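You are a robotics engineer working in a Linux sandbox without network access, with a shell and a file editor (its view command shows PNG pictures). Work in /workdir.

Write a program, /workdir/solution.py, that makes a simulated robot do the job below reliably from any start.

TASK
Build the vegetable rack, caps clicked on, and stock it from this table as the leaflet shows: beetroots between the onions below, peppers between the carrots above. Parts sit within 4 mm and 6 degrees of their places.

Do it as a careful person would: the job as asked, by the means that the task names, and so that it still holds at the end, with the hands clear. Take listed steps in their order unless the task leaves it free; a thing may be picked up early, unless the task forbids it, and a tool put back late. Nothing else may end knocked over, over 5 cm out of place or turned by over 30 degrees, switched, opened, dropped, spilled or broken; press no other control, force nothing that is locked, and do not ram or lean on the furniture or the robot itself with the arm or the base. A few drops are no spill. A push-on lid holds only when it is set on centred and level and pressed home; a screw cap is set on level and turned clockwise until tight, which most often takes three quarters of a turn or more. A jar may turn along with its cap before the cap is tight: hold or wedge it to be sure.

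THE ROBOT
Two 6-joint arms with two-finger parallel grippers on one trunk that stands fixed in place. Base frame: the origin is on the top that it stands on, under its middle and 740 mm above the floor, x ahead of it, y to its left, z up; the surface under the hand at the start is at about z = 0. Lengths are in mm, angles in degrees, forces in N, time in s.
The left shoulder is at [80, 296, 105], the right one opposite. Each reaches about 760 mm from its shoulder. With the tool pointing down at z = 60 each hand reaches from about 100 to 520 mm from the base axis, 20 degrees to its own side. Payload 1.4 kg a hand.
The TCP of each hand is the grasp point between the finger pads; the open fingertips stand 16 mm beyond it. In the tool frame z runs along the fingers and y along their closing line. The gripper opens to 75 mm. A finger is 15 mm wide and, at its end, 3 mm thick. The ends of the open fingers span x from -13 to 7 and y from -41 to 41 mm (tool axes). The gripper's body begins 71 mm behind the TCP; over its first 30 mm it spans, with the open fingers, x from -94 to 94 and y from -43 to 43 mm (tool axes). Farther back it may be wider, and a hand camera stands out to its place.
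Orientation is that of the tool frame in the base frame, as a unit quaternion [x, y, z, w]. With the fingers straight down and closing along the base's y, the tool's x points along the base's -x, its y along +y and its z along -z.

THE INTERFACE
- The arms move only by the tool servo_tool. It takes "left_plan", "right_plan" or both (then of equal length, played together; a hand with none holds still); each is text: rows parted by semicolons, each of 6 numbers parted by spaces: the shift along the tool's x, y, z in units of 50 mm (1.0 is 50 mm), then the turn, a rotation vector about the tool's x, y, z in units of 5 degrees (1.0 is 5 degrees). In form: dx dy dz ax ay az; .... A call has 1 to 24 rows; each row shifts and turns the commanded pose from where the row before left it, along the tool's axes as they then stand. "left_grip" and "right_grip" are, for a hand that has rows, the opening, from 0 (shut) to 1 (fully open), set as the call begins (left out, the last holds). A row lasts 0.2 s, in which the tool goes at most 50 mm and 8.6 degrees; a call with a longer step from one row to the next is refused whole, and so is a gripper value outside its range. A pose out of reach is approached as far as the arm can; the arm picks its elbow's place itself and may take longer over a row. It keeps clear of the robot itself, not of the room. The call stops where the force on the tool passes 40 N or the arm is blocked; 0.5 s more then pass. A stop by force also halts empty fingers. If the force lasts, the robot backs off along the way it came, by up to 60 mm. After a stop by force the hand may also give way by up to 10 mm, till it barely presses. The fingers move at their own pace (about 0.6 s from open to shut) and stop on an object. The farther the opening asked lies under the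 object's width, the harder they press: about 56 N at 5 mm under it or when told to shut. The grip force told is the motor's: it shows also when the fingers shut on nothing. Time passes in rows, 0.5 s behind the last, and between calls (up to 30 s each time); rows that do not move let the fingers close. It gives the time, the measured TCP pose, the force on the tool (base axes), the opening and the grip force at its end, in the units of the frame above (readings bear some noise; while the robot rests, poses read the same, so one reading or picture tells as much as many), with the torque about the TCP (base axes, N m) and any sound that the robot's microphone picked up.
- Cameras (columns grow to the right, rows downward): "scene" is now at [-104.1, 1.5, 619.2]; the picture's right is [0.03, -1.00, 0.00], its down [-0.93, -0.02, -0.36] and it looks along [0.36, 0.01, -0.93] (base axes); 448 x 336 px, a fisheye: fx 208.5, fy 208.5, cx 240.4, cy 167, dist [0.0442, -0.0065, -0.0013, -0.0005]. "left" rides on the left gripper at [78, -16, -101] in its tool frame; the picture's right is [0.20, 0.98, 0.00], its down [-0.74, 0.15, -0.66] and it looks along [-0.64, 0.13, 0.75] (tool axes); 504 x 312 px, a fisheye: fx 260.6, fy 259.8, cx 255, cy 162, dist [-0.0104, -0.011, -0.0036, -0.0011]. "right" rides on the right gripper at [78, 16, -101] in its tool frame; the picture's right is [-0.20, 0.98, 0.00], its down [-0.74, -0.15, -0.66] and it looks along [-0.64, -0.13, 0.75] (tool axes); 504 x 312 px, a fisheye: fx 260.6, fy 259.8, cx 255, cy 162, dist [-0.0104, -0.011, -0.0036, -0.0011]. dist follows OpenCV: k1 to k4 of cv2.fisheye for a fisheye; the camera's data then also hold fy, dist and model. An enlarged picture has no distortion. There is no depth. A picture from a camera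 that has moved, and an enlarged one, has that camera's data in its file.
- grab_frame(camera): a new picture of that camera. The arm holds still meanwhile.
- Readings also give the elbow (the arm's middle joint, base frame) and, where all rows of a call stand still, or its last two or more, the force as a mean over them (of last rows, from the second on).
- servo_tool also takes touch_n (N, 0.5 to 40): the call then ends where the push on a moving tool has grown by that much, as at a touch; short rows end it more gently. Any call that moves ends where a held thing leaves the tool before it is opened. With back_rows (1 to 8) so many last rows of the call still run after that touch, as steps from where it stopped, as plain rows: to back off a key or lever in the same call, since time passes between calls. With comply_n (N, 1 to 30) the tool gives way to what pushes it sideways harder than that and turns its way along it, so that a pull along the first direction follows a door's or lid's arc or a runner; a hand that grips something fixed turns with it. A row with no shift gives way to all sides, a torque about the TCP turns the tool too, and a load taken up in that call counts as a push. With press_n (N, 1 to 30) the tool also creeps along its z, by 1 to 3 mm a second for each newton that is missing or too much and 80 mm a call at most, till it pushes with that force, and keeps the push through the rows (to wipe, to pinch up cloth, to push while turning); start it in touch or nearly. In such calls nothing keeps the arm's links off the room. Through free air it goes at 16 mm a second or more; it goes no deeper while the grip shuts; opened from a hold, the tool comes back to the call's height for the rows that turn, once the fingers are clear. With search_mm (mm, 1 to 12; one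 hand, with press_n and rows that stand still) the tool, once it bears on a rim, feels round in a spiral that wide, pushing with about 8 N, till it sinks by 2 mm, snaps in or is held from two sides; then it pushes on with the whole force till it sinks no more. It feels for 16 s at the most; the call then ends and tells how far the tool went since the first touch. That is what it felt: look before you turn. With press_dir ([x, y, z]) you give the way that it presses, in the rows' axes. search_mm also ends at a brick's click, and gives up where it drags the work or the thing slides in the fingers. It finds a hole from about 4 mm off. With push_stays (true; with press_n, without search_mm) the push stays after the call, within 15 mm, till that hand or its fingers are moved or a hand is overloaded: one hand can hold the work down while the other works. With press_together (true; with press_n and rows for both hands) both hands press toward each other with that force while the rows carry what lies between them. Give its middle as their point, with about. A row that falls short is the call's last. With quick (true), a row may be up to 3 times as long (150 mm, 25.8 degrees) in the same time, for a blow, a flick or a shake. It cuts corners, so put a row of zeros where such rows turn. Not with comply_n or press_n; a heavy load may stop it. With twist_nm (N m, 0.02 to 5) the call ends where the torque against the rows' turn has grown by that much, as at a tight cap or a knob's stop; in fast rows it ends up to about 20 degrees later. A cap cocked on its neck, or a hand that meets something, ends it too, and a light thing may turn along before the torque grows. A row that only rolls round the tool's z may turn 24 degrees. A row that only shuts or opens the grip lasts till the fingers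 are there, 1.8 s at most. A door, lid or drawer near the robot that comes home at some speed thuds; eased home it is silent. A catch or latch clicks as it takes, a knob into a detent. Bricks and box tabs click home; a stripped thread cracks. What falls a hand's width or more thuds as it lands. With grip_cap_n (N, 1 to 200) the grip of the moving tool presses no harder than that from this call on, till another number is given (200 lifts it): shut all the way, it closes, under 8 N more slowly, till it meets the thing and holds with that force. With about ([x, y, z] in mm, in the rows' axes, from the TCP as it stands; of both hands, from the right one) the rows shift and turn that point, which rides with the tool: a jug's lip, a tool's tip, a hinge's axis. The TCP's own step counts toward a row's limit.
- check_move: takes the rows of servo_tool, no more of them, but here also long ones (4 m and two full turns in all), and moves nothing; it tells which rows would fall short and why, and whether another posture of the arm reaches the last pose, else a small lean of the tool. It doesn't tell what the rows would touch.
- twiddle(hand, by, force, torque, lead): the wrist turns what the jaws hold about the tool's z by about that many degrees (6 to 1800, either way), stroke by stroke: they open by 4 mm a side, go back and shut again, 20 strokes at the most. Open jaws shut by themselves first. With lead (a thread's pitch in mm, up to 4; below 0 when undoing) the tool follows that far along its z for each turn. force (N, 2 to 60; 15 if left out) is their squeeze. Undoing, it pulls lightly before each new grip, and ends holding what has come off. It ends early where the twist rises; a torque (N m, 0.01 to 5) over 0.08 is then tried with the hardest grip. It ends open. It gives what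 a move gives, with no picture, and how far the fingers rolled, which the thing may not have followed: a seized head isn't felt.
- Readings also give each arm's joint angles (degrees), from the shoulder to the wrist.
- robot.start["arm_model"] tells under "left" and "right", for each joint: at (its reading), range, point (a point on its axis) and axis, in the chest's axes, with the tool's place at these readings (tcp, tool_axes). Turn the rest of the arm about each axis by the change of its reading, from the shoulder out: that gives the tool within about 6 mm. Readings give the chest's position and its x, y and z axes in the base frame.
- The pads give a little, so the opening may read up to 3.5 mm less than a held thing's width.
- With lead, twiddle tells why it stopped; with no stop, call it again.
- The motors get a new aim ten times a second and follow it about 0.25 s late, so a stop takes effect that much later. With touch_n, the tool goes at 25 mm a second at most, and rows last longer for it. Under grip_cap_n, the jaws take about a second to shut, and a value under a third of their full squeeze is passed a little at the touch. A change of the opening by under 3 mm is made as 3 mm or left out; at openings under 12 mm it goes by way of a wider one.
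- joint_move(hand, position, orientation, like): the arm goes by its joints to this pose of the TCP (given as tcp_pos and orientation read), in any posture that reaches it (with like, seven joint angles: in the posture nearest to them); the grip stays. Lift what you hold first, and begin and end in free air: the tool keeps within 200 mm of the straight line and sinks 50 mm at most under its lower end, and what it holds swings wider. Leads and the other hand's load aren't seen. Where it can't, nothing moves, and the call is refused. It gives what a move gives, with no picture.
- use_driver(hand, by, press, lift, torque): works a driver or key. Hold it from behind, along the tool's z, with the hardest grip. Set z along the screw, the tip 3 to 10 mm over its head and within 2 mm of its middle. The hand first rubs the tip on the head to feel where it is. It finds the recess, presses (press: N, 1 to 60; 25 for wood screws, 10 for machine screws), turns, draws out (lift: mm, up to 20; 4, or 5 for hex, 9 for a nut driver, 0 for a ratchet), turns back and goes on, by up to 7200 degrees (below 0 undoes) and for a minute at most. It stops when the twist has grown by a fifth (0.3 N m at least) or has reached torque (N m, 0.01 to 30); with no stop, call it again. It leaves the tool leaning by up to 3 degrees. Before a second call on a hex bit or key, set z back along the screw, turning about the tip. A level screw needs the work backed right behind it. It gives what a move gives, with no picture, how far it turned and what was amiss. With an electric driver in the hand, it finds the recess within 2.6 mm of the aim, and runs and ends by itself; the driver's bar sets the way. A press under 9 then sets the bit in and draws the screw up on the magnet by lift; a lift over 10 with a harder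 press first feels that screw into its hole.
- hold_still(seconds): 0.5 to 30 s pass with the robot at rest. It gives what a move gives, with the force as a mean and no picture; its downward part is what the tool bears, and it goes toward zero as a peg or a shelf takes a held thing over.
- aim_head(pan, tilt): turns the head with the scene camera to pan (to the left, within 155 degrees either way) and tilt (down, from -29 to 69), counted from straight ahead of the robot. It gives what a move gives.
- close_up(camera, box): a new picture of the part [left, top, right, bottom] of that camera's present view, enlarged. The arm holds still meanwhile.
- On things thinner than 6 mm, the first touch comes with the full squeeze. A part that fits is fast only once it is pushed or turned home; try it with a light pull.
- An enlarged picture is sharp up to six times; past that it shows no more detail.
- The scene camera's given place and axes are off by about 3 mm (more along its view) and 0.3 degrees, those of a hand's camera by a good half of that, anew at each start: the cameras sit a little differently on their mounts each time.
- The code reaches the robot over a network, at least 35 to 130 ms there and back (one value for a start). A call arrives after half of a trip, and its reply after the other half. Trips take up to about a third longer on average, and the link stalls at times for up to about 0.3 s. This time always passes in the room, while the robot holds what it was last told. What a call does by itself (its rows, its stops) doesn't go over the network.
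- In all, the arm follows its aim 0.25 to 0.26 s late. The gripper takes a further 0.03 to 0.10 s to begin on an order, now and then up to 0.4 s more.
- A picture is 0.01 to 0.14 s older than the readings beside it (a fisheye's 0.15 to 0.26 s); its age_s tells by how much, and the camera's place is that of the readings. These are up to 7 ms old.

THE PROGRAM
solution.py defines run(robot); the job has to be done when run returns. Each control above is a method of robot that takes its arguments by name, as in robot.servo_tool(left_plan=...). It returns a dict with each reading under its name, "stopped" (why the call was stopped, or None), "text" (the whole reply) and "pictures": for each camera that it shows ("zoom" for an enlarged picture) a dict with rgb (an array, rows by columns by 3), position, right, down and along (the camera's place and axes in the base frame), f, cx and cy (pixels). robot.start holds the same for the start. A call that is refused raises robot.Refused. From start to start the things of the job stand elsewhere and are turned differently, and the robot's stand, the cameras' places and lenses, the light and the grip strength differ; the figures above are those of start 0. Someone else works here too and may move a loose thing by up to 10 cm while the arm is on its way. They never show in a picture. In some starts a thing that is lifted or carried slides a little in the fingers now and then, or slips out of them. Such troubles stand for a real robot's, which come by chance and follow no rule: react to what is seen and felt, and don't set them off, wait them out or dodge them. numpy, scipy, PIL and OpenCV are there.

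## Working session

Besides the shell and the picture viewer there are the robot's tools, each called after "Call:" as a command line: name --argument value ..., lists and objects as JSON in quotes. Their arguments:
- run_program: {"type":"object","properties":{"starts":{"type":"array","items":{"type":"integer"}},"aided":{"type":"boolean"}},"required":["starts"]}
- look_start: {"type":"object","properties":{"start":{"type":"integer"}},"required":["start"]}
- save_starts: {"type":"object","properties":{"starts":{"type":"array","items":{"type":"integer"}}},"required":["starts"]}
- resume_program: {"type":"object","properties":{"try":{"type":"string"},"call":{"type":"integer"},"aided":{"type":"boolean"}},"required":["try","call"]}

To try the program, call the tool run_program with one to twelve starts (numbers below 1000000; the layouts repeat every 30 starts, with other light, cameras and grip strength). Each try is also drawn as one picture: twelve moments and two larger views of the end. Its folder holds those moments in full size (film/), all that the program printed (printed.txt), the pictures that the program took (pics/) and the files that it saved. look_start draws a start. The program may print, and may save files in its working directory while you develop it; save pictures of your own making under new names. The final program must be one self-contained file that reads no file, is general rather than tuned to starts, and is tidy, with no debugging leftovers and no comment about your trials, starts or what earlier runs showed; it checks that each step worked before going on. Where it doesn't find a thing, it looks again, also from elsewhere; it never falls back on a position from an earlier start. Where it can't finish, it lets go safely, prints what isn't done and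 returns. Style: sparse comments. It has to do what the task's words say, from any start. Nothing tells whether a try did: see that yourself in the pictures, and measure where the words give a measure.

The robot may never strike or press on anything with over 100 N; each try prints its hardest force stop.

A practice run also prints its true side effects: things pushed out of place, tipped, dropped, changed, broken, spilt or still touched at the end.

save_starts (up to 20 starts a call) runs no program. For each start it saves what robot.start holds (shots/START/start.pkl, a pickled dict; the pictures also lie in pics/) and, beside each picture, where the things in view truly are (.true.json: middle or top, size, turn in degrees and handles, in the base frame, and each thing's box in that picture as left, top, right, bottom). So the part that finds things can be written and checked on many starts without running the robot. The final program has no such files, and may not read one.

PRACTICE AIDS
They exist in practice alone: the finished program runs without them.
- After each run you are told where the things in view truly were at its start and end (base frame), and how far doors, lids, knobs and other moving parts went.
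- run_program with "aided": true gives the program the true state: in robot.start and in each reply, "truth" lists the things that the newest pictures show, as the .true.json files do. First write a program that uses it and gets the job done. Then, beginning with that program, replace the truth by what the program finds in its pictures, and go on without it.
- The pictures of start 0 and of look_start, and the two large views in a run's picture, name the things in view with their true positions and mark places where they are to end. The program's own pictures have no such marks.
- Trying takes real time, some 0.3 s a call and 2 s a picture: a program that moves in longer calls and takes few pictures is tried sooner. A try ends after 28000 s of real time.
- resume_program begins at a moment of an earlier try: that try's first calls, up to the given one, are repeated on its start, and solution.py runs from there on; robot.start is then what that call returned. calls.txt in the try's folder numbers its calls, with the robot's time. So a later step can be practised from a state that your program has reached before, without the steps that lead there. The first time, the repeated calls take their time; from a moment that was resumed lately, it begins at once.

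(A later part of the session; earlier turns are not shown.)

```bash
cd /workdir; cat src/p6_job.py
```

```text
# --------------------------------------------------------------------- job

# Parts that are fitted: how far above its seat each engages, and the depths that it is lowered by.
FITS = {
    "post": (RIM - SEAT, (8, 16, 28, 42)),
    "yellow": (POST_LENGTH - SHOULDER, (10, 20, 32)),
    "cap": (POST_LENGTH - SHOULDER - RIM + RING_FOOT - CAP_GAP, (9,)),
}
GRIP_SIGMAS = {**dict.fromkeys(HANDLING, (3.5, 0.7, 3.5, 1, 2.5, 1)), **dict.fromkeys(PLUMP, (2.5, 0.8, 2.5, 0.3, 0.3, 0.3)),
               "carrot": (1.1, 0.7, 1.1, 0.6, 1.2, 0.6)}
LATE = ("cap", "carrot", "pepper")
SHORTFALLS = (0, 12, 20, 28, 38)  # A carrot may be laid this far short of its place and pushed the rest.
EASY, FAIR = 9.0, 11.0  # Costs of transfers.
SETBACKS, STEPS = 20, 150


class Transfer:
    """A way for an arm to carry a thing to a slot."""

    def __init__(self, thing, slot, arm=None, pick=None, place=None):
        self.thing, self.slot, self.arm, self.pick, self.place = thing, slot, arm, pick, place
        self.cost, self.grip = np.inf if place is None else place.cost, None


def cheapest(options):
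    return min(options, key=lambda option: option.cost)


class Job:
    def __init__(self, robot):
        self.robot = robot
        self.arms = [Arm(robot, "left"), Arm(robot, "right")]
        self.table = Table(robot, self.arms)
        self.rng = np.random.default_rng(0)
        self.plan = None
        self.hunted = self.cleared = False
        self.unchecked, self.flips = None, (0, 180)

    # Getting about

    def unfold(self):
        for arm in self.arms:
            tool = shift(*arm.pose[:3, 3] + (0, 0, 140)) @ facing(0, 50)
            arm.slide(tool, 30)
            arm.anchor()
            arm.swing(PARK)

    def travel(self, arm, angles, opening=None):
        self.park(self.arms[arm is self.arms[0]])
        if arm.adrift:
            arm.anchor()
        for waypoint in Router(arm, self.table.space(arm), max(arm.opening, opening or 0), self.rng).route(angles):
            arm.refuge = arm.angles
            arm.swing(waypoint, 32 if arm.held else 45, opening=opening)
        arm.refuge = None

    def park(self, arm):
        if np.abs(arm.angles - PARK).max() > 6:
            self.travel(arm, PARK)

    def recover(self):
        """Backs out of whatever the hands were at, and surveys the table."""
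        for arm in self.arms:
            if arm.held and not fits_between(arm.held.kind, arm.opening):
                self.table.forget(arm.held)
                arm.held = None
            if not arm.held and arm.reply[arm.name + "_grasp_force"] > 5:
                arm.fingers(arm.opening + 12)
            refuge, arm.refuge = arm.refuge, None
            if refuge is not None:
                arm.sore.append(arm.angles)
                arm.swing(refuge, 14)
            if arm.adrift:
                arm.anchor()
        for arm in self.arms:
            self.park(arm)
        self.table.survey()
        self.hunted, self.unchecked = False, None

    # Looking with the hands

    def sight(self, arm, basket):
        """Looks at a basket from the head and from the hand, to learn where the arm truly is."""
        watched = self.table.watch(basket)
        shot, shape, matched = self.table.view_of(arm.look(), basket), SHAPES[basket.kind], 0
        if shot.seen_share(shape, basket.pose) > 0.2 and watched is not False:
            cover = carried(shot.doubt, shot.pose, basket.pose)
            shot.doubt = np.zeros((6, 6))
            start, _, _ = shot.locate(shape, basket.pose, cover)
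            pose, cover, matched = shot.fit(shape, start, np.diag([30, 30, 30, 9, 9, 9.0]) ** 2, reaches=(3, 2, 2))
        if matched > 0.5:
            camera = basket.pose @ inv(pose) @ shot.pose
            arm.learn(arm.raw, camera, carried(cover + np.diag([0.3, 0.3, 0.1, 0.03, 0.03, 0.1]) ** 2, pose, camera))
        elif watched is False:
            raise Setback(f"the {basket.kind} basket is not where it was")

    def viewpoints(self, arm, target, count):
        """Joint angles from which the hand's camera looks toward a point, with room to spare."""
        bearing, pitch, lean, reach, down = self.rng.uniform(
            (-60, 25, -25, 190, -12), (60, 100, 25, 300, 12), (count, 5)).T
        radial = target - arm.foot[:3, 3]
        cameras = facing(np.degrees(np.arctan2(radial[1], radial[0])) + bearing, pitch, lean) @ arm.mount
        cameras[:, :3, 3] = target - reach[:, None] * (cameras @ turn("x", down))[:, :3, 2]
        angles = arm.angles_for(cameras @ inv(arm.mount))
        angles = angles[(arm.leeway(angles) > 8) & (angles[:, 2] > 30) & (np.abs(angles[:, 4] - 90) < 45)]
        if len(angles):
            margin = 60 if not arm.views else 35 if len(arm.views) < 3 else 20
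            angles = angles[clearance(arm, self.table.space(arm), angles, WIDEST) > margin]
        return angles

    def calibrate(self, arm):
        baskets = [self.table.yellow, self.table.green]
        while len(arm.views) < 6 and arm.outings < 12:
            arm.outings += 1
            options = []
            for basket in baskets:
                for angles in self.viewpoints(arm, basket.place + (0, 0, 30), 400)[:40]:
                    rates, noise = arm.camera_slopes(arm.raw_for(angles))
                    gain = np.linalg.slogdet(noise + np.diag([1, 1, 1, 0.2, 0.2, 0.2]) ** 2
                                             + rates @ arm.error_cover @ rates.T)[1]
                    way = norm(angles - arm.angles)
                    options.append((gain - way / 150 - 3 * (way < 20), angles, basket))
            if options:
                _, angles, basket = max(options, key=lambda option: option[0])
                self.travel(arm, angles)
                self.sight(arm, basket)

    @property
    def ready_arms(self):
        return [arm for arm in self.arms if len(arm.views) >= 3]

    def hunt(self):
        """Looks for missing things with the hands' cameras, first where the head can't see."""
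        table, self.hunted = self.table, True
        points = grid(np.arange(100, 600, 40), np.arange(-800, table.holder.place[1] + 100, 40), [16])
        space = table.space(self.arms[0])
        points = points[space.gaps(points[:, None], [0]).min(1) > 0]
        worth = np.array([1 + 20 * table.hidden(Thing("cap", shift(*point[:2]))) for point in points], float)
        for _ in range(10):
            if not any(map(table.missing, RESTS)):
                return
            options = []
            for arm, target in itertools.product(self.ready_arms, self.rng.choice(points, 8, p=worth / worth.sum())):
                for angles in self.viewpoints(arm, target, 100)[:3]:
                    arm.lens.pose = arm.camera_at(arm.raw_for(angles), arm.errors)
                    seen = arm.lens.shows(arm.lens.pixels(points), 25) & (norm(points - arm.lens.eye, axis=1) < 400)
                    seen[seen] = space.sight_gap(arm.lens.eye, points[seen]) > 0
                    options.append((worth[seen].sum(), arm, angles, seen))
            if options:
                _, arm, angles, seen = max(options, key=lambda option: option[0])
                self.travel(arm, angles, WIDEST)
                table.admit(table.spot(arm.look(), table.area))
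                worth[seen] *= 0.1
        table.phantoms.clear()

    # Choosing

    def goals(self, thing, slot, space):
        """The poses that a thing may be given at a slot, and what speaks against each."""
        if slot.kind == "yellow":
            return slot.pose @ turn("z", np.array([0, 180])), 0
        poses, costs, load = slot.pose[None], 0, LOADS[slot.kind]
        if slot.kind == "carrot" and slot.base:
            placed = [other for other in self.table.things if other.kind == "carrot" and other.base]
            flip, short = grid([180 * (other.local[2, 2] < 0) for other in placed[:1]] or self.flips, SHORTFALLS).T
            poses = slot.pose @ shift(y=-np.sign(slot.local[1, 3]) * short) @ turn("x", flip)
            costs = np.array([way and 6 + way / 20 + self.push_for(thing, pose, slot).cost / 4
                              for pose, way in zip(poses, short)])
        if slot.kind in VEGETABLES:
            costs = np.where(space.gaps(apply(poses, load[:, :3]), load[:, 3]).min(1) > -6, costs, np.inf)
        return poses, costs

    def transfers(self, thing, slots, start=None):
        """For each slot, the best way to carry a thing there from where it is or from start."""
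        options = [[Transfer(thing, slot)] for slot in slots]
        for arm in self.ready_arms:
            space = self.table.space(arm, thing)
            starts = picks(arm, space, start or thing)
            costs = np.array([[pick.cost] for pick in starts])
            for slot, ways in zip(slots, options):
                goals, extras = self.goals(thing, slot, space)
                ends = places(arm, space, thing.kind, goals, HANDLING[thing.kind].grips, costs + extras)
                ways += [Transfer(thing, slot, arm, pick, place) for pick, place in zip(starts, ends)]
        return [cheapest(ways) for ways in options]

    def pairings(self, slots):
        """The best way to share out the loose things among slots, as one transfer for each."""
        ways = [self.transfers(thing, slots) for thing in self.table.loose(slots[0].kind)]
        costs = np.reshape([min(way.cost, 25) for row in ways for way in row], (-1, len(slots)))
        return [ways[row][column] for row, column in zip(*linear_sum_assignment(costs))]

    def detour(self, thing, slot):
        """The best transfer of a thing to a free spot from which it can go on to the slot."""
        spots, best = self.table.free_spots(thing), Transfer(thing, None)
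        self.rng.shuffle(spots)
        for first in range(0, min(len(spots), 240), 40):
            ways = [way for way in self.transfers(thing, spots[first:first + 40]) if np.isfinite(way.cost)]
            with self.table.imagined(slot.kind):
                for way in ways:
                    way.cost += self.transfers(thing, [slot], way.slot)[0].cost
            best = cheapest([best, *ways])
            if best.cost < 2 * EASY or first and np.isfinite(best.cost):
                break
        return best

    def effort(self, slot):
        """What it takes to put a thing into a slot; a post has to come straight from the holder."""
        things, costs = self.table.loose(slot.kind), [np.inf]
        if slot.kind == "post":
            return min(costs + [self.transfers(thing, [slot])[0].cost for thing in things])
        for arm in self.ready_arms:
            space = self.table.space(arm, *things)
            goals, extras = self.goals(None, slot, space)
            costs.append(cheapest(places(arm, space, slot.kind, goals, HANDLING[slot.kind].grips, extras)).cost)
        return min(costs)

    def hardship(self, site, bound=np.inf):
        """The effort at the rack's hardest place if the green basket stands at a site; inf from a bound on."""
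        worst = 0
        for kind in ("cap", "carrot", "post", "yellow"):
            with self.table.imagined(kind):
                self.table.green.pose = site
                worst = max(worst, *map(self.effort, self.table.open_slots(kind)))
            if worst >= bound:
                return np.inf
        return worst

    def siting(self):
        """A short transfer of the green basket, if it is still empty and stands too close to an arm."""
        green, best = self.table.green, None
        worst = self.hardship(green.pose) if self.table.open_slots() == self.table.slots else 0
        for reach, bearable in ((46, FAIR), (110, 2 * EASY)):
            if worst > bearable:
                spots = [spot for spot in self.table.free_spots(green) if distance(spot.pose, green.pose) < reach]
                spots.sort(key=lambda spot: -min(distance(spot.pose, arm.foot) for arm in self.arms))
                for way in self.transfers(green, spots[:40:2]):
                    cost = self.hardship(way.slot.pose, worst - 0.5) if worst > FAIR and way.cost < EASY else np.inf
                    if cost < worst:
                        best, worst = way, cost
        return best

    def clearing(self):
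        """A transfer that saves a thing from being walled in by the rack, or turns it round, if one is needed."""
        for kind in LATE:
            options = []
            with self.table.imagined(kind):
                for flip in self.flips[:2 if kind == "carrot" else 1]:
                    either, self.flips = self.flips, (flip,)
                    ways, self.flips = self.pairings(self.table.open_slots(kind)), either
                    options.append((sum(min(way.cost, 25) for way in ways), flip, ways))
            _, flip, ways = min(options)
            if kind == "carrot":
                self.flips = (flip,)
            for direct in ways:
                way = self.detour(direct.thing, direct.slot) if direct.cost > EASY else direct
                if way.cost < direct.cost - 1:
                    return way
        self.cleared = True
        return None

    def choose(self, slots):
        """The next transfer. Where parts get in each other's way, the hardest of the slots goes first."""
        kind = slots[0].kind
        things = self.table.loose(kind)
        if not things:
            raise Setback(f"a {kind} is not to be found")
        ways = self.pairings(slots) if kind in LATE else [
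            cheapest(ways) for ways in zip(*(self.transfers(thing, slots) for thing in things))]
        way = max(ways, key=lambda way: way.cost)
        if kind in LATE and (kind != "carrot" or way.cost > 2 * EASY):
            way = cheapest(ways)
        if way.cost > 2 * EASY:
            way = cheapest([way] + [self.detour(thing, way.slot) for thing in things[:2]])
        if not np.isfinite(way.cost):
            raise Setback(f"no way to move a {kind}")
        return way

    # Taking

    def recheck(self, arm, thing):
        """Finds a thing again with the hand that hovers over it."""
        shot = arm.look(thing.points if thing.kind == "cap" else None, 80)
        self.table.notice(shot, thing.place)
        if not self.table.track(shot, thing) and not self.table.watch(thing):
            self.table.forget(thing)
            self.table.phantoms.append(thing.pose)
            raise Setback(f"the {thing.kind} is not where it was")

    def take(self, plan):
        arm, thing, pick, handling = plan.arm, plan.thing, plan.pick, HANDLING[plan.thing.kind]
        grip, planned = inv(pick.tool) @ pick.pose, thing.pose
        self.travel(arm, arm.angles_for(pick.hover), handling.opening_for(thing))
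        self.recheck(arm, thing)
        if norm(step_between(planned, thing.pose)) > 12:
            return
        pose = thing.pose @ inv(planned) @ pick.pose
        tool = pose @ inv(grip)
        arm.refuge = arm.angles
        arm.slide(stepped(tool, 0.35 * step_between(pick.tool, pick.hover)))
        arm.slide(tool, 8)
        arm.settle(tool, within=1.5)
        arm.fingers(0, grip_cap_n=handling.squeeze)
        if not fits_between(thing.kind, arm.opening):
            self.table.forget(thing)
            raise Setback(f"the fingers missed the {thing.kind}")
        thing.rest_on(None)
        arm.held, arm.grip, self.plan = thing, inv(arm.pose) @ pose, plan
        arm.grip[1, 3] = grip[1, 3]
        plan.grip, tool = arm.grip, arm.pose
        raised = shift(z=handling.lift) @ tool
        arm.refuge = arm.angles_for(raised)
        arm.slide(raised, 12)
        if (raised - arm.pose)[2, 3] > 13 + 2 * WEIGHTS[thing.kind]:
            arm.slide(tool, 8)
            self.let_go(arm, pick)
            raise Setback(f"something came along with the {thing.kind}")

    # Placing

    def gauge(self, arm, basket):
        """Finds where the held thing is, from the hand and the head; returns the doubt in that."""
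        thing, tool, shot = arm.held, arm.pose, arm.look()
        thing.pose = tool @ self.plan.grip
        cover = carried(spread(tool, GRIP_SIGMAS[thing.kind]), tool, thing.pose)
        cover = inv(inv(cover) + np.diag([0, 0, 1 / 2.5, 0, 0, 0]) ** 2)
        view, pose = self.table.view_of(shot, thing), thing.pose
        view.doubt = np.diag([0.5, 0.5, 0.5, 0.08, 0.08, 0.08]) ** 2
        seen, left, matched = view.locate(SHAPES[thing.kind], pose, cover)
        if matched > 0.6:
            pose, cover = seen, left
        view, doubt = self.table.view_of(shot, basket), carried(shot.doubt, shot.pose, basket.pose)
        view.doubt = np.zeros((6, 6))
        seen, left, matched = view.locate(SHAPES[basket.kind], basket.pose, doubt)
        if matched > 0.5:
            pose, doubt = basket.pose @ inv(seen) @ pose, left
        thing.pose = pose
        cover = cover + carried(doubt, basket.pose, pose) + np.diag([0.4, 0.4, 0.4, 0.1, 0.1, 0.1]) ** 2
        shot = self.table.look(np.vstack([thing.points, thing.points - (0, 0, 20)]))
        self.table.track(shot, thing, cover, 0.72 if thing.kind == "post" else 0.45)
        arm.grip = inv(arm.pose) @ thing.pose
        return cover

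    def set_down(self, arm, basket, goal):
        self.gauge(arm, basket)
        tool = goal @ inv(arm.grip)
        arm.slide(shift(z=14) @ tool, 10)
        arm.slide(shift(z=4) @ tool, 4)
        arm.settle(shift(z=4) @ tool, arm.grip[:3, 3], 0.8)
        arm.slide(shift(z=-1.5) @ tool, 3)

    def seat(self, arm, basket, local):
        """Lowers the held part into or onto its seat, trying a little to each side if it meets the rim."""
        entry, arm.clicks = FITS[arm.held.kind][0], 0
        for aside in (0, 0, 2.5, -2.5, 4.5, -4.5):
            for _ in range(4):
                cover = self.gauge(arm, basket)
                goal = shift(*aside * np.linalg.eigh(cover[:2, :2])[1][:, 1]) @ basket.pose @ local
                over = shift(z=entry + 5) @ goal
                miss = norm(step_between(over, arm.pose @ arm.grip) * (1, 1, 0.3, 0.7, 0.7, 1))
                arm.settle(over @ inv(arm.grip), arm.grip[:3, 3], 0.7)
                if miss < 2:
                    break
            try:
                if self.lower(arm, basket, goal):
                    return
            except Setback:
                # A part that is well engaged would pull the rack along if it were lifted.
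                if arm.clicks or (arm.pose @ arm.grip)[2, 3] < goal[2, 3] + entry - 15:
                    return
                raise
            arm.swing(arm.refuge, 8)
            self.sight(arm, basket)
        raise Setback(f"the {arm.held.kind} doesn't go home")

    def lower(self, arm, basket, goal):
        """Whether the held part goes down to its seat."""
        kind = arm.held.kind
        entry, depths = FITS[kind]
        for depth in depths:
            arm.slide(shift(z=entry - depth) @ goal @ inv(arm.grip), 3)
            reached = goal[2, 3] + entry - (arm.pose @ arm.grip)[2, 3]
            if reached < 0.55 * depth:
                break
        if reached < min(0.55 * depths[-1], 10):
            return False
        if kind == "yellow":
            self.gauge(arm, basket)
            return apply(arm.pose @ arm.grip, np.c_[LUGS, np.zeros(4)])[:, 2].max() < goal[2, 3] + 15
        return kind == "post" or self.press(arm, goal)

    def press(self, arm, goal):
        """Bears down on the held cap; tells whether it clicked."""
        tool = goal @ inv(arm.grip)
        for force in (6, 12, 16, 20, 25, 30):
            if not arm.clicks:
                arm.lean(tool, force, goal[:3, 3])
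        arm.lean(tool, 0, goal[:3, 3])
        return arm.clicks > 0

    def let_go(self, arm, place):
        thing, handling = arm.held, HANDLING[arm.held.kind]
        thing.pose = arm.pose @ arm.grip
        away = stepped(arm.pose, step_between(place.tool, place.hover))
        arm.held, arm.refuge = None, arm.angles_for(away)
        arm.fingers(arm.opening + handling.loose - handling.width + 1.5)
        arm.slide(away, 12)
        arm.refuge = None

    def destination(self, back=False):
        """Where the held thing can go with the grip that it has: to its slot, another one, or back."""
        arm, thing, pick = self.plan.arm, self.plan.thing, self.plan.pick
        space, grips = self.table.space(arm), (inv(pick.pose) @ pick.tool)[None]
        slots = self.table.open_slots(thing.kind) if self.plan.slot.base else [self.plan.slot]
        slots = [] if back else sorted(slots, key=lambda slot: slot is not self.plan.slot)
        for slot in slots + [Thing(thing.kind, pick.pose)] + self.table.free_spots(thing):
            goals, extras = self.goals(thing, slot, space)
            place = places(arm, space, thing.kind, goals, grips, extras)[0]
            if np.isfinite(place.cost):
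                return slot, place
        raise Setback(f"no place for the {thing.kind}")

    def deliver(self, slot, place):
        arm, thing, basket = self.plan.arm, self.plan.thing, slot.base
        local = inv(slot.pose) @ place.pose
        self.travel(arm, arm.angles_for(shift(z=HANDLING[thing.kind].drop) @ place.tool))
        if basket:
            self.sight(arm, basket)
        arm.refuge = arm.angles
        slot.tries += 1
        if thing.kind in FITS and basket:
            self.seat(arm, basket, slot.local @ local)
        else:
            landmark = basket or (self.table.yellow if thing is self.table.green else self.table.green)
            self.set_down(arm, landmark, shift(*slot.allowance) @ slot.pose @ local)
        self.let_go(arm, place)
        thing.rest_on(slot if basket else None)
        self.unchecked = thing.kind
        for other in self.table.things:
            if other.base and other.kind != thing.kind:
                other.base.mends = max(other.base.mends, 4)
        if thing.kind in FITS and basket:
            thing.local = np.eye(4)
            self.inspect(arm, thing)
        else:
            self.table.lay(thing)
            self.recheck(arm, thing)

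    def inspect(self, arm, part):
        cover = np.diag([1.5, 1.5, 1.5, 1, 1, 1]) ** 2
        seen = self.table.track(self.table.look(part.points), part, cover)
        if seen is False and not self.table.track(arm.look(), part, cover) or misfit(part, part.base) > 1.2:
            self.table.forget(part)
            raise Setback(f"the {part.kind} doesn't sit right")
        if part.kind != "yellow":
            part.local = np.eye(4)

    def mend(self, thing):
        """Brings a vegetable closer to its place, by a push or by setting it down anew."""
        slot = thing.base
        slot.mends += 1
        way = self.transfers(thing, [slot])[0]
        direct = way.cost < 2 * EASY and distance(way.place.pose, slot.pose) < 1
        if thing.kind == "carrot" and not direct and abs(thing.local[1, 3]) > max(2.5, abs(thing.local[2, 3])):
            push = self.push_for(thing, thing.pose, slot)
            if np.isfinite(push.cost):
                return self.nudge(push)
        aside = unit(thing.local[:3, 3] * (thing.kind in PLUMP, 1, 0))
        for shove in (3, 5, 7):  # A finger that has no room beside the thing shoves it a little as it goes in.
            if way.cost > 2 * EASY and misfit(thing, slot) > 0.8:
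                way = self.transfers(thing, [slot], Thing(thing.kind, shift(*-shove * aside) @ thing.local, slot))[0]
        if way.cost < 2 * EASY:
            if thing.kind in PLUMP and distance(thing.pose, slot.pose) < 8:
                slot.allowance = slot.allowance + 0.35 * (slot.place - thing.place) * (1, 1, 0)
            self.take(way)

    def push_for(self, carrot, pose, slot):
        """The best way to push a carrot sideways from a pose to its slot."""
        flip = turn("x", 180 * (pose[:3, 2] @ slot.pose[:3, 2] < 0))
        _, aside, along = -apply(inv(slot.pose), [pose[:3, 3]])[0]
        way = slot.pose[:3, :3] @ (0, np.sign(aside), np.clip(along / max(abs(aside), 1), -0.7, 0.7))
        starts, ends = shift(*-6 * way) @ pose @ PUSHES, shift(*way) @ slot.pose @ flip @ PUSHES
        options = [Transfer(carrot, slot)]
        for arm in self.ready_arms:
            space, costs = self.table.space(arm, carrot), np.where(ends[:, :3, 0] @ way > 0.3, PUSH_COSTS, np.inf)
            for tools, weight in ((starts, 1), (ends, 1), (shift(z=25) @ starts, 0.3), (shift(z=50) @ starts, 0.3)):
                costs = strain(arm, space, tools, PUSH_OPENING, costs, weight)
            k = costs.argmin()
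            visit = Visit(slot.pose @ flip, ends[k], shift(*-8 * way + (0, 0, 4)) @ ends[k], costs[k])
            options.append(Transfer(carrot, slot, arm, Visit(pose, starts[k], shift(z=50) @ starts[k], 0), visit))
        return cheapest(options)

    def nudge(self, push):
        arm, start, end = push.arm, push.pick, push.place
        self.travel(arm, arm.angles_for(start.hover), PUSH_OPENING)
        self.sight(arm, push.slot.base)
        arm.refuge = arm.angles
        arm.slide(start.tool, 8)
        arm.settle(start.tool)
        arm.slide(end.tool, 2)
        arm.insist(end.tool, unit(end.tool[:3, 3] - start.tool[:3, 3]))
        arm.slide(end.hover, 4)
        arm.swing(arm.refuge, 12)
        arm.refuge, push.thing.pose, self.unchecked = None, end.pose, "carrot"

    # The whole job

    def advance(self):
        """Takes the next step; tells whether the job is done."""
        table = self.table
        kind = next((slot.kind for slot in table.open_slots()), None)
        for arm in self.arms:
            self.calibrate(arm)
        if any(arm.held for arm in self.arms):
            self.deliver(*self.destination(back=bool(self.plan.slot.base and self.siting())))
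        elif self.unchecked and (self.unchecked != kind or table.astray(2.5)):
            self.recover()
        elif not self.hunted and any(map(table.missing, RESTS)):
            self.hunt()
        elif not self.unchecked and table.astray():
            self.mend(table.astray()[0])
        elif kind:
            way = self.clearing() if kind == "post" and not self.cleared else self.siting()
            self.take(way or self.choose(table.open_slots(kind)))
        else:
            return True
        return False

    def work(self, unsure=True):
        """Tells whether the job got done."""
        setbacks = 0
        for _ in range(STEPS):
            try:
                if unsure:
                    self.recover()
                unsure = False
                if self.advance():
                    return True
            except (Setback, self.robot.Refused) as setback:
                print("Looking again:", setback)
                unsure, setbacks = True, setbacks + 1
                if setbacks == SETBACKS:
                    break
        return False

    def give_up(self):
        """Sets down what a hand still holds and clears the hands."""
        for _ in range(3):
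            with contextlib.suppress(Setback, self.robot.Refused):
                self.recover()
                if not any(arm.held for arm in self.arms):
                    break
                self.deliver(*self.destination(back=True))

    def faults(self):
        """What is left to do, in words."""
        return ([f"a {slot.kind} is not in its place" for slot in self.table.open_slots()]
                + [f"a {thing.kind} lies off its place" for thing in self.table.parts
                   if thing.kind in VEGETABLES and thing.base and misfit(thing, thing.base) > 1])


def run(robot):
    job = Job(robot)
    job.unfold()
    if not job.work():
        job.give_up()
        print("Gave up before the last check.")
    for fault in job.faults():
        print("Not done:", fault)
```

```bash
cd /workdir; cat src/p1_geometry.py src/p3_arm.py
```

```text
"""Builds the vegetable rack and stocks it as the leaflet shows.

Lengths are in mm and angles in degrees. A pose is a 4 x 4 matrix, and a step
is a shift followed by a rotation vector, both along the world's axes.
"""
import contextlib
import copy
import itertools

import cv2
import numpy as np
from scipy.optimize import linear_sum_assignment
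from scipy.sparse.csgraph import dijkstra
from scipy.spatial.transform import Rotation

norm = np.linalg.norm


class Setback(Exception):
    """A step did not work out; the table has to be looked at again."""


# ---------------------------------------------------------------- geometry

def shift(x=0.0, y=0.0, z=0.0):
    place = np.stack(np.broadcast_arrays(x, y, z), -1)
    pose = np.tile(np.eye(4), place.shape[:-1] + (1, 1))
    pose[..., :3, 3] = place
    return pose


def turn(axis, angle):
    i, j = {"x": (1, 2), "y": (2, 0), "z": (0, 1)}[axis]
    angle = np.radians(angle)
    pose = np.tile(np.eye(4), np.shape(angle) + (1, 1))
    pose[..., i, i] = pose[..., j, j] = np.cos(angle)
    pose[..., j, i] = np.sin(angle)
    pose[..., i, j] = -np.sin(angle)
    return pose


def inv(pose):
    return np.linalg.inv(pose)


def apply(pose, points):
    return np.asarray(points) @ np.swapaxes(pose[..., :3, :3], -1, -2) + pose[..., None, :3, 3]


def unit(vectors):
    return vectors / (norm(vectors, axis=-1, keepdims=True) + 1e-12)


def stepped(pose, step):
    step = np.asarray(step, float)
    spin = Rotation.from_rotvec(step[..., 3:].reshape(-1, 3), degrees=True).as_matrix()
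    result = shift(*np.moveaxis(pose[..., :3, 3] + step[..., :3], -1, 0))
    result[..., :3, :3] = spin.reshape(step.shape[:-1] + (3, 3)) @ pose[..., :3, :3]
    return result


def step_between(a, b):
    spin = b[..., :3, :3] @ np.swapaxes(a[..., :3, :3], -1, -2)
    angles = Rotation.from_matrix(spin.reshape(-1, 3, 3)).as_rotvec(degrees=True)
    return np.concatenate([b[..., :3, 3] - a[..., :3, 3], angles.reshape(spin.shape[:-1])], -1)


def distance(a, b):
    return norm(a[..., :3, 3] - b[..., :3, 3], axis=-1)


def tilt(pose):
    return np.degrees(np.arccos(np.clip(pose[..., 2, 2], -1, 1)))


def heading(pose):
    return np.degrees(np.arctan2(pose[..., 1, 0], pose[..., 0, 0]))


def levelled(pose, height):
    return shift(pose[0, 3], pose[1, 3], height) @ turn("z", heading(pose))


def grid(*axes):
    return np.array(list(itertools.product(*axes)), float)


def span(reach, pitch):
    count = int(reach / pitch)
    return pitch * np.arange(-count, count + 1)


def spread(frame, sigmas):
    """Covariance of a step, from sigmas along and about the axes of frame."""
    gain = np.kron(np.eye(2), frame[:3, :3]) * sigmas
    return gain @ gain.T


def carried(cover, source, target):
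    """The covariance of a step of source, as it shows at target."""
    gain = np.eye(6)
    gain[:3, 3:] = np.radians(np.cross(np.eye(3), target[:3, 3] - source[:3, 3]).T)
    return gain @ cover @ gain.T


def slopes(function, at, size=0.01):
    """Derivative of a pose with respect to each of its parameters, as steps."""
    return step_between(function(at), function(at + size * np.eye(len(at)))).T / size


def ramp(value, zero, one):
    return np.clip((value - zero) / (one - zero), 0, 1)


# -------------------------------------------------------------------- arms

LOW = np.array([-148, -88, 2, -88, 25, -118.0])
HIGH = np.array([173, 118, 175, 88, 155, 118.0])
PARK = np.array([22, -38, 93, -2, 90, 0.0])
FRICTION = np.array([0.25, 0.55, 0.5, 0.28, 0.42, 0.4])
STIFFNESS = np.array([80, 80, 80, 10, 10, 10.0])
PLAY = np.array([0.17, 0.1, 0.1, 0.1, 0.1, 0.1])
WIDEST = 75.0

# An arm's errors: joint offsets, a step of its foot, a step of its camera, sag per N m in three joints.
USUAL_ERRORS = np.r_[np.zeros(10), -0.6, np.zeros(7), 0.06, 0.07, 0.4]
ERROR_SIGMAS = np.r_[[0.9] * 3, [3.2] * 3, [3.5] * 3, [0.4] * 3, [1.8] * 3, [0.2] * 3, 0.04, 0.03, 0.22]


def balls(radius, *axes):
    centres = grid(*axes)
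    return np.c_[centres, np.full(len(centres), radius)]


def bead_line(a, b, radius, count):
    return np.c_[np.linspace(a, b, count), np.full(count, radius)]


# The robot as groups of balls (x, y, z, radius). A finger's y counts from its pad.
FINGER = np.vstack([balls(thick / 2, xs, [thick / 2], [z]) for z, thick, xs in (
    (14.5, 3, (-5, 0, 5.5)), (8, 5.5, (-10, -3, 4)), (-1, 8.5, (-17, -7, 3)), (-12, 12, (-25, -12, 1)),
    (-24, 16, (-34, -18, -1)), (-37, 21, (-45, -24, -3.5)), (-52, 28, (-85, -59, -33, -7)))])
SPOKES = unit(grid(*[(-1, 0, 1)] * 3))
LINKS = (
    (0, bead_line((0, 0, 100), (0, 0, 264), 48, 4)),
    (1, bead_line((0, 0, 0), (50, 0, 50), 46, 2)),
    (1, bead_line((50, 0, 60), (245, 0, 60), 44, 5)),
    (2, np.array([(-40, 0, 15, 42), (0, 0, 0, 36), (0, 0, 45, 36), (0, 0, 78, 35)])),
    (3, balls(33, [-44], [0], (-108, -138))),
    (3, balls(14, (-81, -56, -31, -7), (-35, -12, 12, 35), [-74])),
)


def chain(side, angles):
    """Frames of the upper arm, forearm, wrist and tool, counted from the arm's foot."""
    a = np.moveaxis(angles, -1, 0)
    upper = turn("z", -side * a[0]) @ shift(20, 0, 105) @ turn("y", a[1])
    fore = upper @ shift(z=264) @ turn("y", a[2] - 90)
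    wrist = fore @ shift(245, 0, 60) @ turn("y", a[3]) @ shift(x=74)
    hand = wrist @ turn("z", side * (a[4] - 90)) @ turn("x", -side * a[5])
    return upper, fore, wrist, hand @ shift(166.3, 0, -44) @ turn("y", 90)


def solve(side, pose):
    """Joint angles for a tool pose counted from the arm's foot; nan out of reach."""
    hand = pose @ turn("y", -90) @ shift(-166.3, 0, 44)
    x, y, z = np.moveaxis(hand[..., :3, 3], -1, 0)
    bearing = np.degrees(np.arctan2(y, x))
    local = turn("z", -bearing) @ hand
    pitch = np.arctan2(-local[..., 2, 0], local[..., 0, 0])
    yaw = np.degrees(np.arcsin(np.clip(local[..., 1, 0], -1, 1)))
    roll = np.degrees(np.arctan2(-local[..., 1, 2], local[..., 1, 1]))
    out, up = np.hypot(x, y) - 20 - 74 * np.cos(pitch), z - 105 + 74 * np.sin(pitch)
    reach = np.hypot(out, up)
    cosine = (264 ** 2 + reach ** 2 - 245 ** 2 - 60 ** 2) / (2 * 264 * reach)
    lean = np.arctan2(out, up) - np.arccos(np.where(np.abs(cosine) < 1, cosine, np.nan))
    fore = np.arctan2(60, 245) - np.arctan2(up - 264 * np.cos(lean), out - 264 * np.sin(lean))
    lean, fore, pitch = np.degrees([lean, fore, pitch])
    return np.stack([-side * bearing, lean, fore - lean + 90, pitch - fore, 90 + side * yaw, -side * roll], -1)


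def facing(bearing, pitch, lean=0.0):
    """A tool orientation: pitch 90 points down, lean tips the fingers' closing line."""
    return turn("z", bearing) @ turn("x", lean) @ turn("y", np.add(pitch, 90))


def sag(raw, errors):
    wrist = 1.45 * np.cos(np.radians(raw[..., 1:4].sum(-1) - 90))
    elbow = wrist + 5.5 * np.cos(np.radians(raw[..., 1:3].sum(-1) - 104))
    shoulder = elbow + 8.9 * np.sin(np.radians(raw[..., 1]))
    bent = np.stack([shoulder, elbow, wrist], -1) * errors[..., 18:]
    return errors[..., :6] + bent @ np.eye(6)[1:4]


def camera_pose(picture):
    pose = shift(*picture["position"])
    pose[:3, :3] = Rotation.from_matrix(np.c_[picture["right"], picture["down"], picture["along"]]).as_matrix()
    return pose


def eased(count):
    share = np.arange(1, count + 1) / count
    return share - 0.8 * np.sin(2 * np.pi * share) / (2 * np.pi)


class Arm:
    """One arm. Raw angles are the motors' readings; all other angles and poses are true ones."""

    def __init__(self, robot, name):
        self.robot, self.name = robot, name
        self.side = 1 if name == "left" else -1
        self.nominal_foot = shift(60, 300 * self.side)
        self.views, self.outings, self.sore = [], 0, []
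        self.held = self.grip = self.refuge = None
        self.clicks, self.lags = 0, np.array([-FRICTION, FRICTION])
        self.aim = self.read(robot.start)
        self.adrift = True
        # The fingertips are read nearly right as they start, so the errors must offset each other there.
        gain = np.eye(len(ERROR_SIGMAS))
        gain[6:9] -= slopes(lambda errors: self.tool_at(self.raw, errors), USUAL_ERRORS)[:3]
        gain[6:9, 6:9] = np.eye(3)
        self.errors, self.error_cover = gain @ USUAL_ERRORS, gain * ERROR_SIGMAS ** 2 @ gain.T
        self.usual, self.prior = self.errors, inv(self.error_cover)
        picture = robot.start["pictures"][name]
        self.mount, self.lens = inv(self.aim) @ camera_pose(picture), Shot(picture, None, None)
        stalk = bead_line((-15, 0, -115), self.mount[:3, 3] + (7, 0, -10), 13, 6)
        self.groups = [*LINKS, (3, stalk[:-1]), (3, np.array([[*stalk[-1, :3], 24]]))]

    def read(self, reply):
        pose = shift(*reply[self.name + "_tcp_pos"])
        pose[:3, :3] = Rotation.from_quat(reply[self.name + "_orientation"]).as_matrix()
        told = np.delete(reply[self.name + "_joint angles"], 2)
        solved = solve(self.side, inv(self.nominal_foot) @ pose)
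        self.raw = np.where(np.abs(solved - told) < 1, (solved + told) / 2, told)
        self.opening = reply[self.name + "_opening"]
        self.force = np.array(reply[self.name + "_ft_force"])
        self.reply = reply
        self.clicks += "snap" in reply["text"] or "click" in reply["text"]
        return pose

    # The model

    @property
    def foot(self):
        return stepped(self.nominal_foot, self.errors[6:12])

    @property
    def stand(self):
        """The plate and the column under the shoulder, as solids."""
        return [solid(self.foot, (35, 100, 20), 5), solid(self.foot @ shift(z=80), (0, 0, 80), 60)]

    @property
    def angles(self):
        return self.raw + sag(self.raw, self.errors)

    @property
    def pose(self):
        return self.pose_at(self.angles)

    def pose_at(self, angles):
        return self.foot @ chain(self.side, angles)[3]

    def angles_for(self, pose):
        return solve(self.side, inv(self.foot) @ pose)

    def raw_for(self, angles):
        return angles - sag(angles - sag(angles, self.errors), self.errors)

    def leeway(self, angles):
        raw = self.raw_for(angles)
        return np.nan_to_num(np.minimum(raw - LOW, HIGH - raw).min(-1), nan=-90)

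    def pressing(self, angles, force):
        """The aims with which the TCP bears down with a force."""
        heights = self.pose_at(angles[:, None] + np.eye(7, 6))[..., 2, 3]
        return angles + np.degrees(np.degrees(heights[:, 6:] - heights[:, :6]) * force / 1000 / STIFFNESS)

    def tool_at(self, raw, errors):
        return stepped(self.nominal_foot, errors[..., 6:12]) @ chain(self.side, raw + sag(raw, errors))[3]

    def camera_at(self, raw, errors):
        return self.tool_at(raw, errors) @ stepped(self.mount, errors[..., 12:18])

    def camera_slopes(self, raw):
        """How the errors show in the camera's pose, and what the joints' play adds to it."""
        rates = slopes(lambda errors: self.camera_at(raw, errors), self.errors)
        play = rates[:, :6] * PLAY
        return rates, play @ play.T + np.diag([0.3, 0.3, 0.3, 0.05, 0.05, 0.05]) ** 2

    def learn(self, raw, camera, cover):
        """Refits the errors with one more camera pose that is known from a picture."""
        self.views.append((raw, camera, cover))
        for _ in range(3):
            info, pull = self.prior, self.prior @ (self.usual - self.errors)
            for raw, camera, cover in self.views[-40:] + self.views[:-40][:8]:
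                rates, noise = self.camera_slopes(raw)
                miss = step_between(self.camera_at(raw, self.errors), camera)
                weight = inv(noise + cover)
                if len(self.views) > 5:
                    weight /= 1 + miss @ weight @ miss / 40
                info, pull = info + rates.T @ weight @ rates, pull + rates.T @ weight @ miss
            self.error_cover = inv(info)
            self.errors = self.errors + self.error_cover @ pull

    def body(self, angles, opening):
        """The arm's groups of balls in the world."""
        frames = [self.foot @ frame for frame in chain(self.side, angles)]
        finger = FINGER + (0, opening / 2, 0, 0)
        groups = self.groups + [(3, finger), (3, finger * (1, -1, 1, 1))]
        return [(apply(frames[k], group[:, :3]), group[:, 3]) for k, group in groups]

    def hulls(self, margin):
        return [(centres[:, None] + (radii[:, None, None] + margin) * SPOKES).reshape(-1, 3)
                for centres, radii in self.body(self.angles, self.opening)]

    # Moving

    def play(self, raws, opening=None, **options):
        """Runs through raw angles, one to a row."""
        poses = self.nominal_foot @ chain(self.side, np.clip(raws, LOW, HIGH))[3]
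        if opening is not None:
            options[self.name + "_grip"] = float(np.clip(opening / WIDEST, 0, 1))
        for first in range(0, len(poses), 24):
            part = poses[first:first + 24]
            steps = step_between(np.eye(4), inv(np.concatenate([[self.aim], part[:-1]])) @ part)
            rows = ";".join(" ".join(f"{value:.5f}" for value in row) for row in steps / np.repeat([50, 5], 3))
            now = self.read(self.robot.servo_tool(**{self.name + "_plan": rows}, **options))
            self.aim = part[-1]
            if self.reply["stopped"]:
                self.aim, self.adrift = now, True
                raise Setback(self.reply["stopped"])
            if "out of reach" in self.reply["text"]:
                self.adrift = True
                raise Setback("the arm fell short")

    def aimed(self):
        return solve(self.side, inv(self.nominal_foot) @ self.aim)

    def anchor(self):
        """Makes the robot's aim known again; the arm has to be in free air."""
        try:
            self.read(self.robot.joint_move(hand=self.name, position=self.aim[:3, 3].tolist(),
                                            orientation=Rotation.from_matrix(self.aim[:3, :3]).as_quat().tolist()))
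            self.adrift = False
        except self.robot.Refused:
            pass

    def follow(self, path, pace, **options):
        """Goes along path(share), a curve of raw angles, in rows of at most pace mm."""
        count = 2
        while True:
            raws = path(np.r_[0, eased(count)][:, None])
            if np.isnan(raws).any():
                raise Setback("out of reach")
            poses = chain(self.side, raws)[3]
            steps = step_between(poses[:-1], poses[1:])
            if max(norm(steps[:, :3], axis=1).max() / pace, norm(steps[:, 3:], axis=1).max() / 7.5) <= 1:
                break
            if count == 23:
                self.follow(lambda share: path(share / 2), pace, **options)
                return self.follow(lambda share: path(0.5 + share / 2), pace, **options)
            count += 1
        self.play(np.vstack([raws[1:], raws[-1]]), **options)

    def swing(self, angles, pace=45, **options):
        self.lags = (self.lags + (-FRICTION, FRICTION)) / 2
        start, end = self.aimed(), self.raw_for(angles) + self.lead()
        self.follow(lambda share: start + share * (end - start), pace, **options)

    def lead(self, force=(0, 0, 0), at=None):
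        """How far the joints' aims must lead so that the hand bears its load and pushes with force at a point."""
        loads = [(self.pose[:3, 3] if at is None else at, force)]
        if self.held:
            loads.append(((self.pose @ self.grip)[:3, 3], (0, 0, WEIGHTS[self.held.kind])))
        rates = slopes(self.pose_at, self.angles)
        torque = sum(np.degrees(rates[:3].T @ push) + rates[3:].T @ np.cross(point - self.pose[:3, 3], push)
                     for point, push in loads)
        return np.degrees(torque / 1000 / STIFFNESS)

    def lag(self, sense):
        """How far the joints trail their aims as they turn backward (-1) or forward (1)."""
        return self.lags[0] + (self.lags[1] - self.lags[0]) * (sense + 1) / 2

    def slide(self, pose, pace=14):
        """Moves the tool in a straight line."""
        start = self.pose
        step = step_between(start, pose)
        before = self.aimed() - self.raw
        ends = self.angles_for(stepped(start, np.array([[0.7], [1]]) * step))
        after = self.lead() + self.lag(np.tanh((ends[1] - ends[0]) / 0.08))

        def path(share):
            return self.raw_for(self.angles_for(stepped(start, share * step))) + before + share * (after - before)

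        self.follow(path, pace)

    def settle(self, pose, point=(0, 0, 0), within=1.0, tries=5):
        """Creeps up on a pose in free air, learning the lags, until a point of the tool is close enough."""
        goal = self.raw_for(self.angles_for(pose))
        for attempt in range(tries):
            miss = apply(pose, [point])[0] - apply(self.pose, [point])[0]
            if norm(miss * (1, 1, 0.4)) < within:
                break
            if attempt and norm(miss) > 12:
                self.adrift = True
                raise Setback("the hand is held up")
            sense = np.sign(goal - self.raw) * (np.abs(goal - self.raw) > 0.09)
            self.swing_raw(goal + self.lead() + self.lag(sense), 5)
            gains = np.where(sense == [[-1], [1]], 0.8, 0.25) * np.abs(sense)
            self.lags = np.clip(self.lags + gains * np.clip(goal - self.raw, -0.5, 0.5), -1.6, 1.6)

    def insist(self, pose, way):
        """Adds to the aim, against a light resistance, until the tool has come as far as a pose along a way."""
        goal = self.raw_for(self.angles_for(pose))
        for _ in range(7):
            if (pose - self.pose)[:3, 3] @ way > 1:
                self.swing_raw(self.aimed() + 0.4 * np.clip(goal - self.raw, -1.2, 1.2), 2)

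    def swing_raw(self, end, pace=3):
        start = self.aimed()
        self.follow(lambda share: start + share * (end - start), pace)

    def lean(self, pose, force, point):
        """Aims at a pose and bears down on a point with a force, without pushing it sideways."""
        self.swing_raw(self.raw_for(self.angles_for(pose)) + self.lead((0, 0, -force), point), 8)

    def fingers(self, opening, **options):
        self.play([self.aimed()], opening, **options)
        self.play([self.aimed()])

    def look(self, points=None, margin=25):
        """A picture from the hand's camera, enlarged round points if there are any."""
        self.lens.pose = self.camera_at(self.raw, self.errors)
        if points is None:
            picture = self.robot.grab_frame(camera=self.name)["pictures"][self.name]
        else:
            picture = self.robot.close_up(camera=self.name, box=self.lens.box(points, margin))["pictures"]["zoom"]
        self.raw = solve(self.side, inv(self.nominal_foot) @ camera_pose(picture) @ inv(self.mount))
        rates, noise = self.camera_slopes(self.raw)
        shot = Shot(picture, self.camera_at(self.raw, self.errors), noise + rates @ self.error_cover @ rates.T)
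        return shot.without(self.hulls(1.5)[-2:])
```

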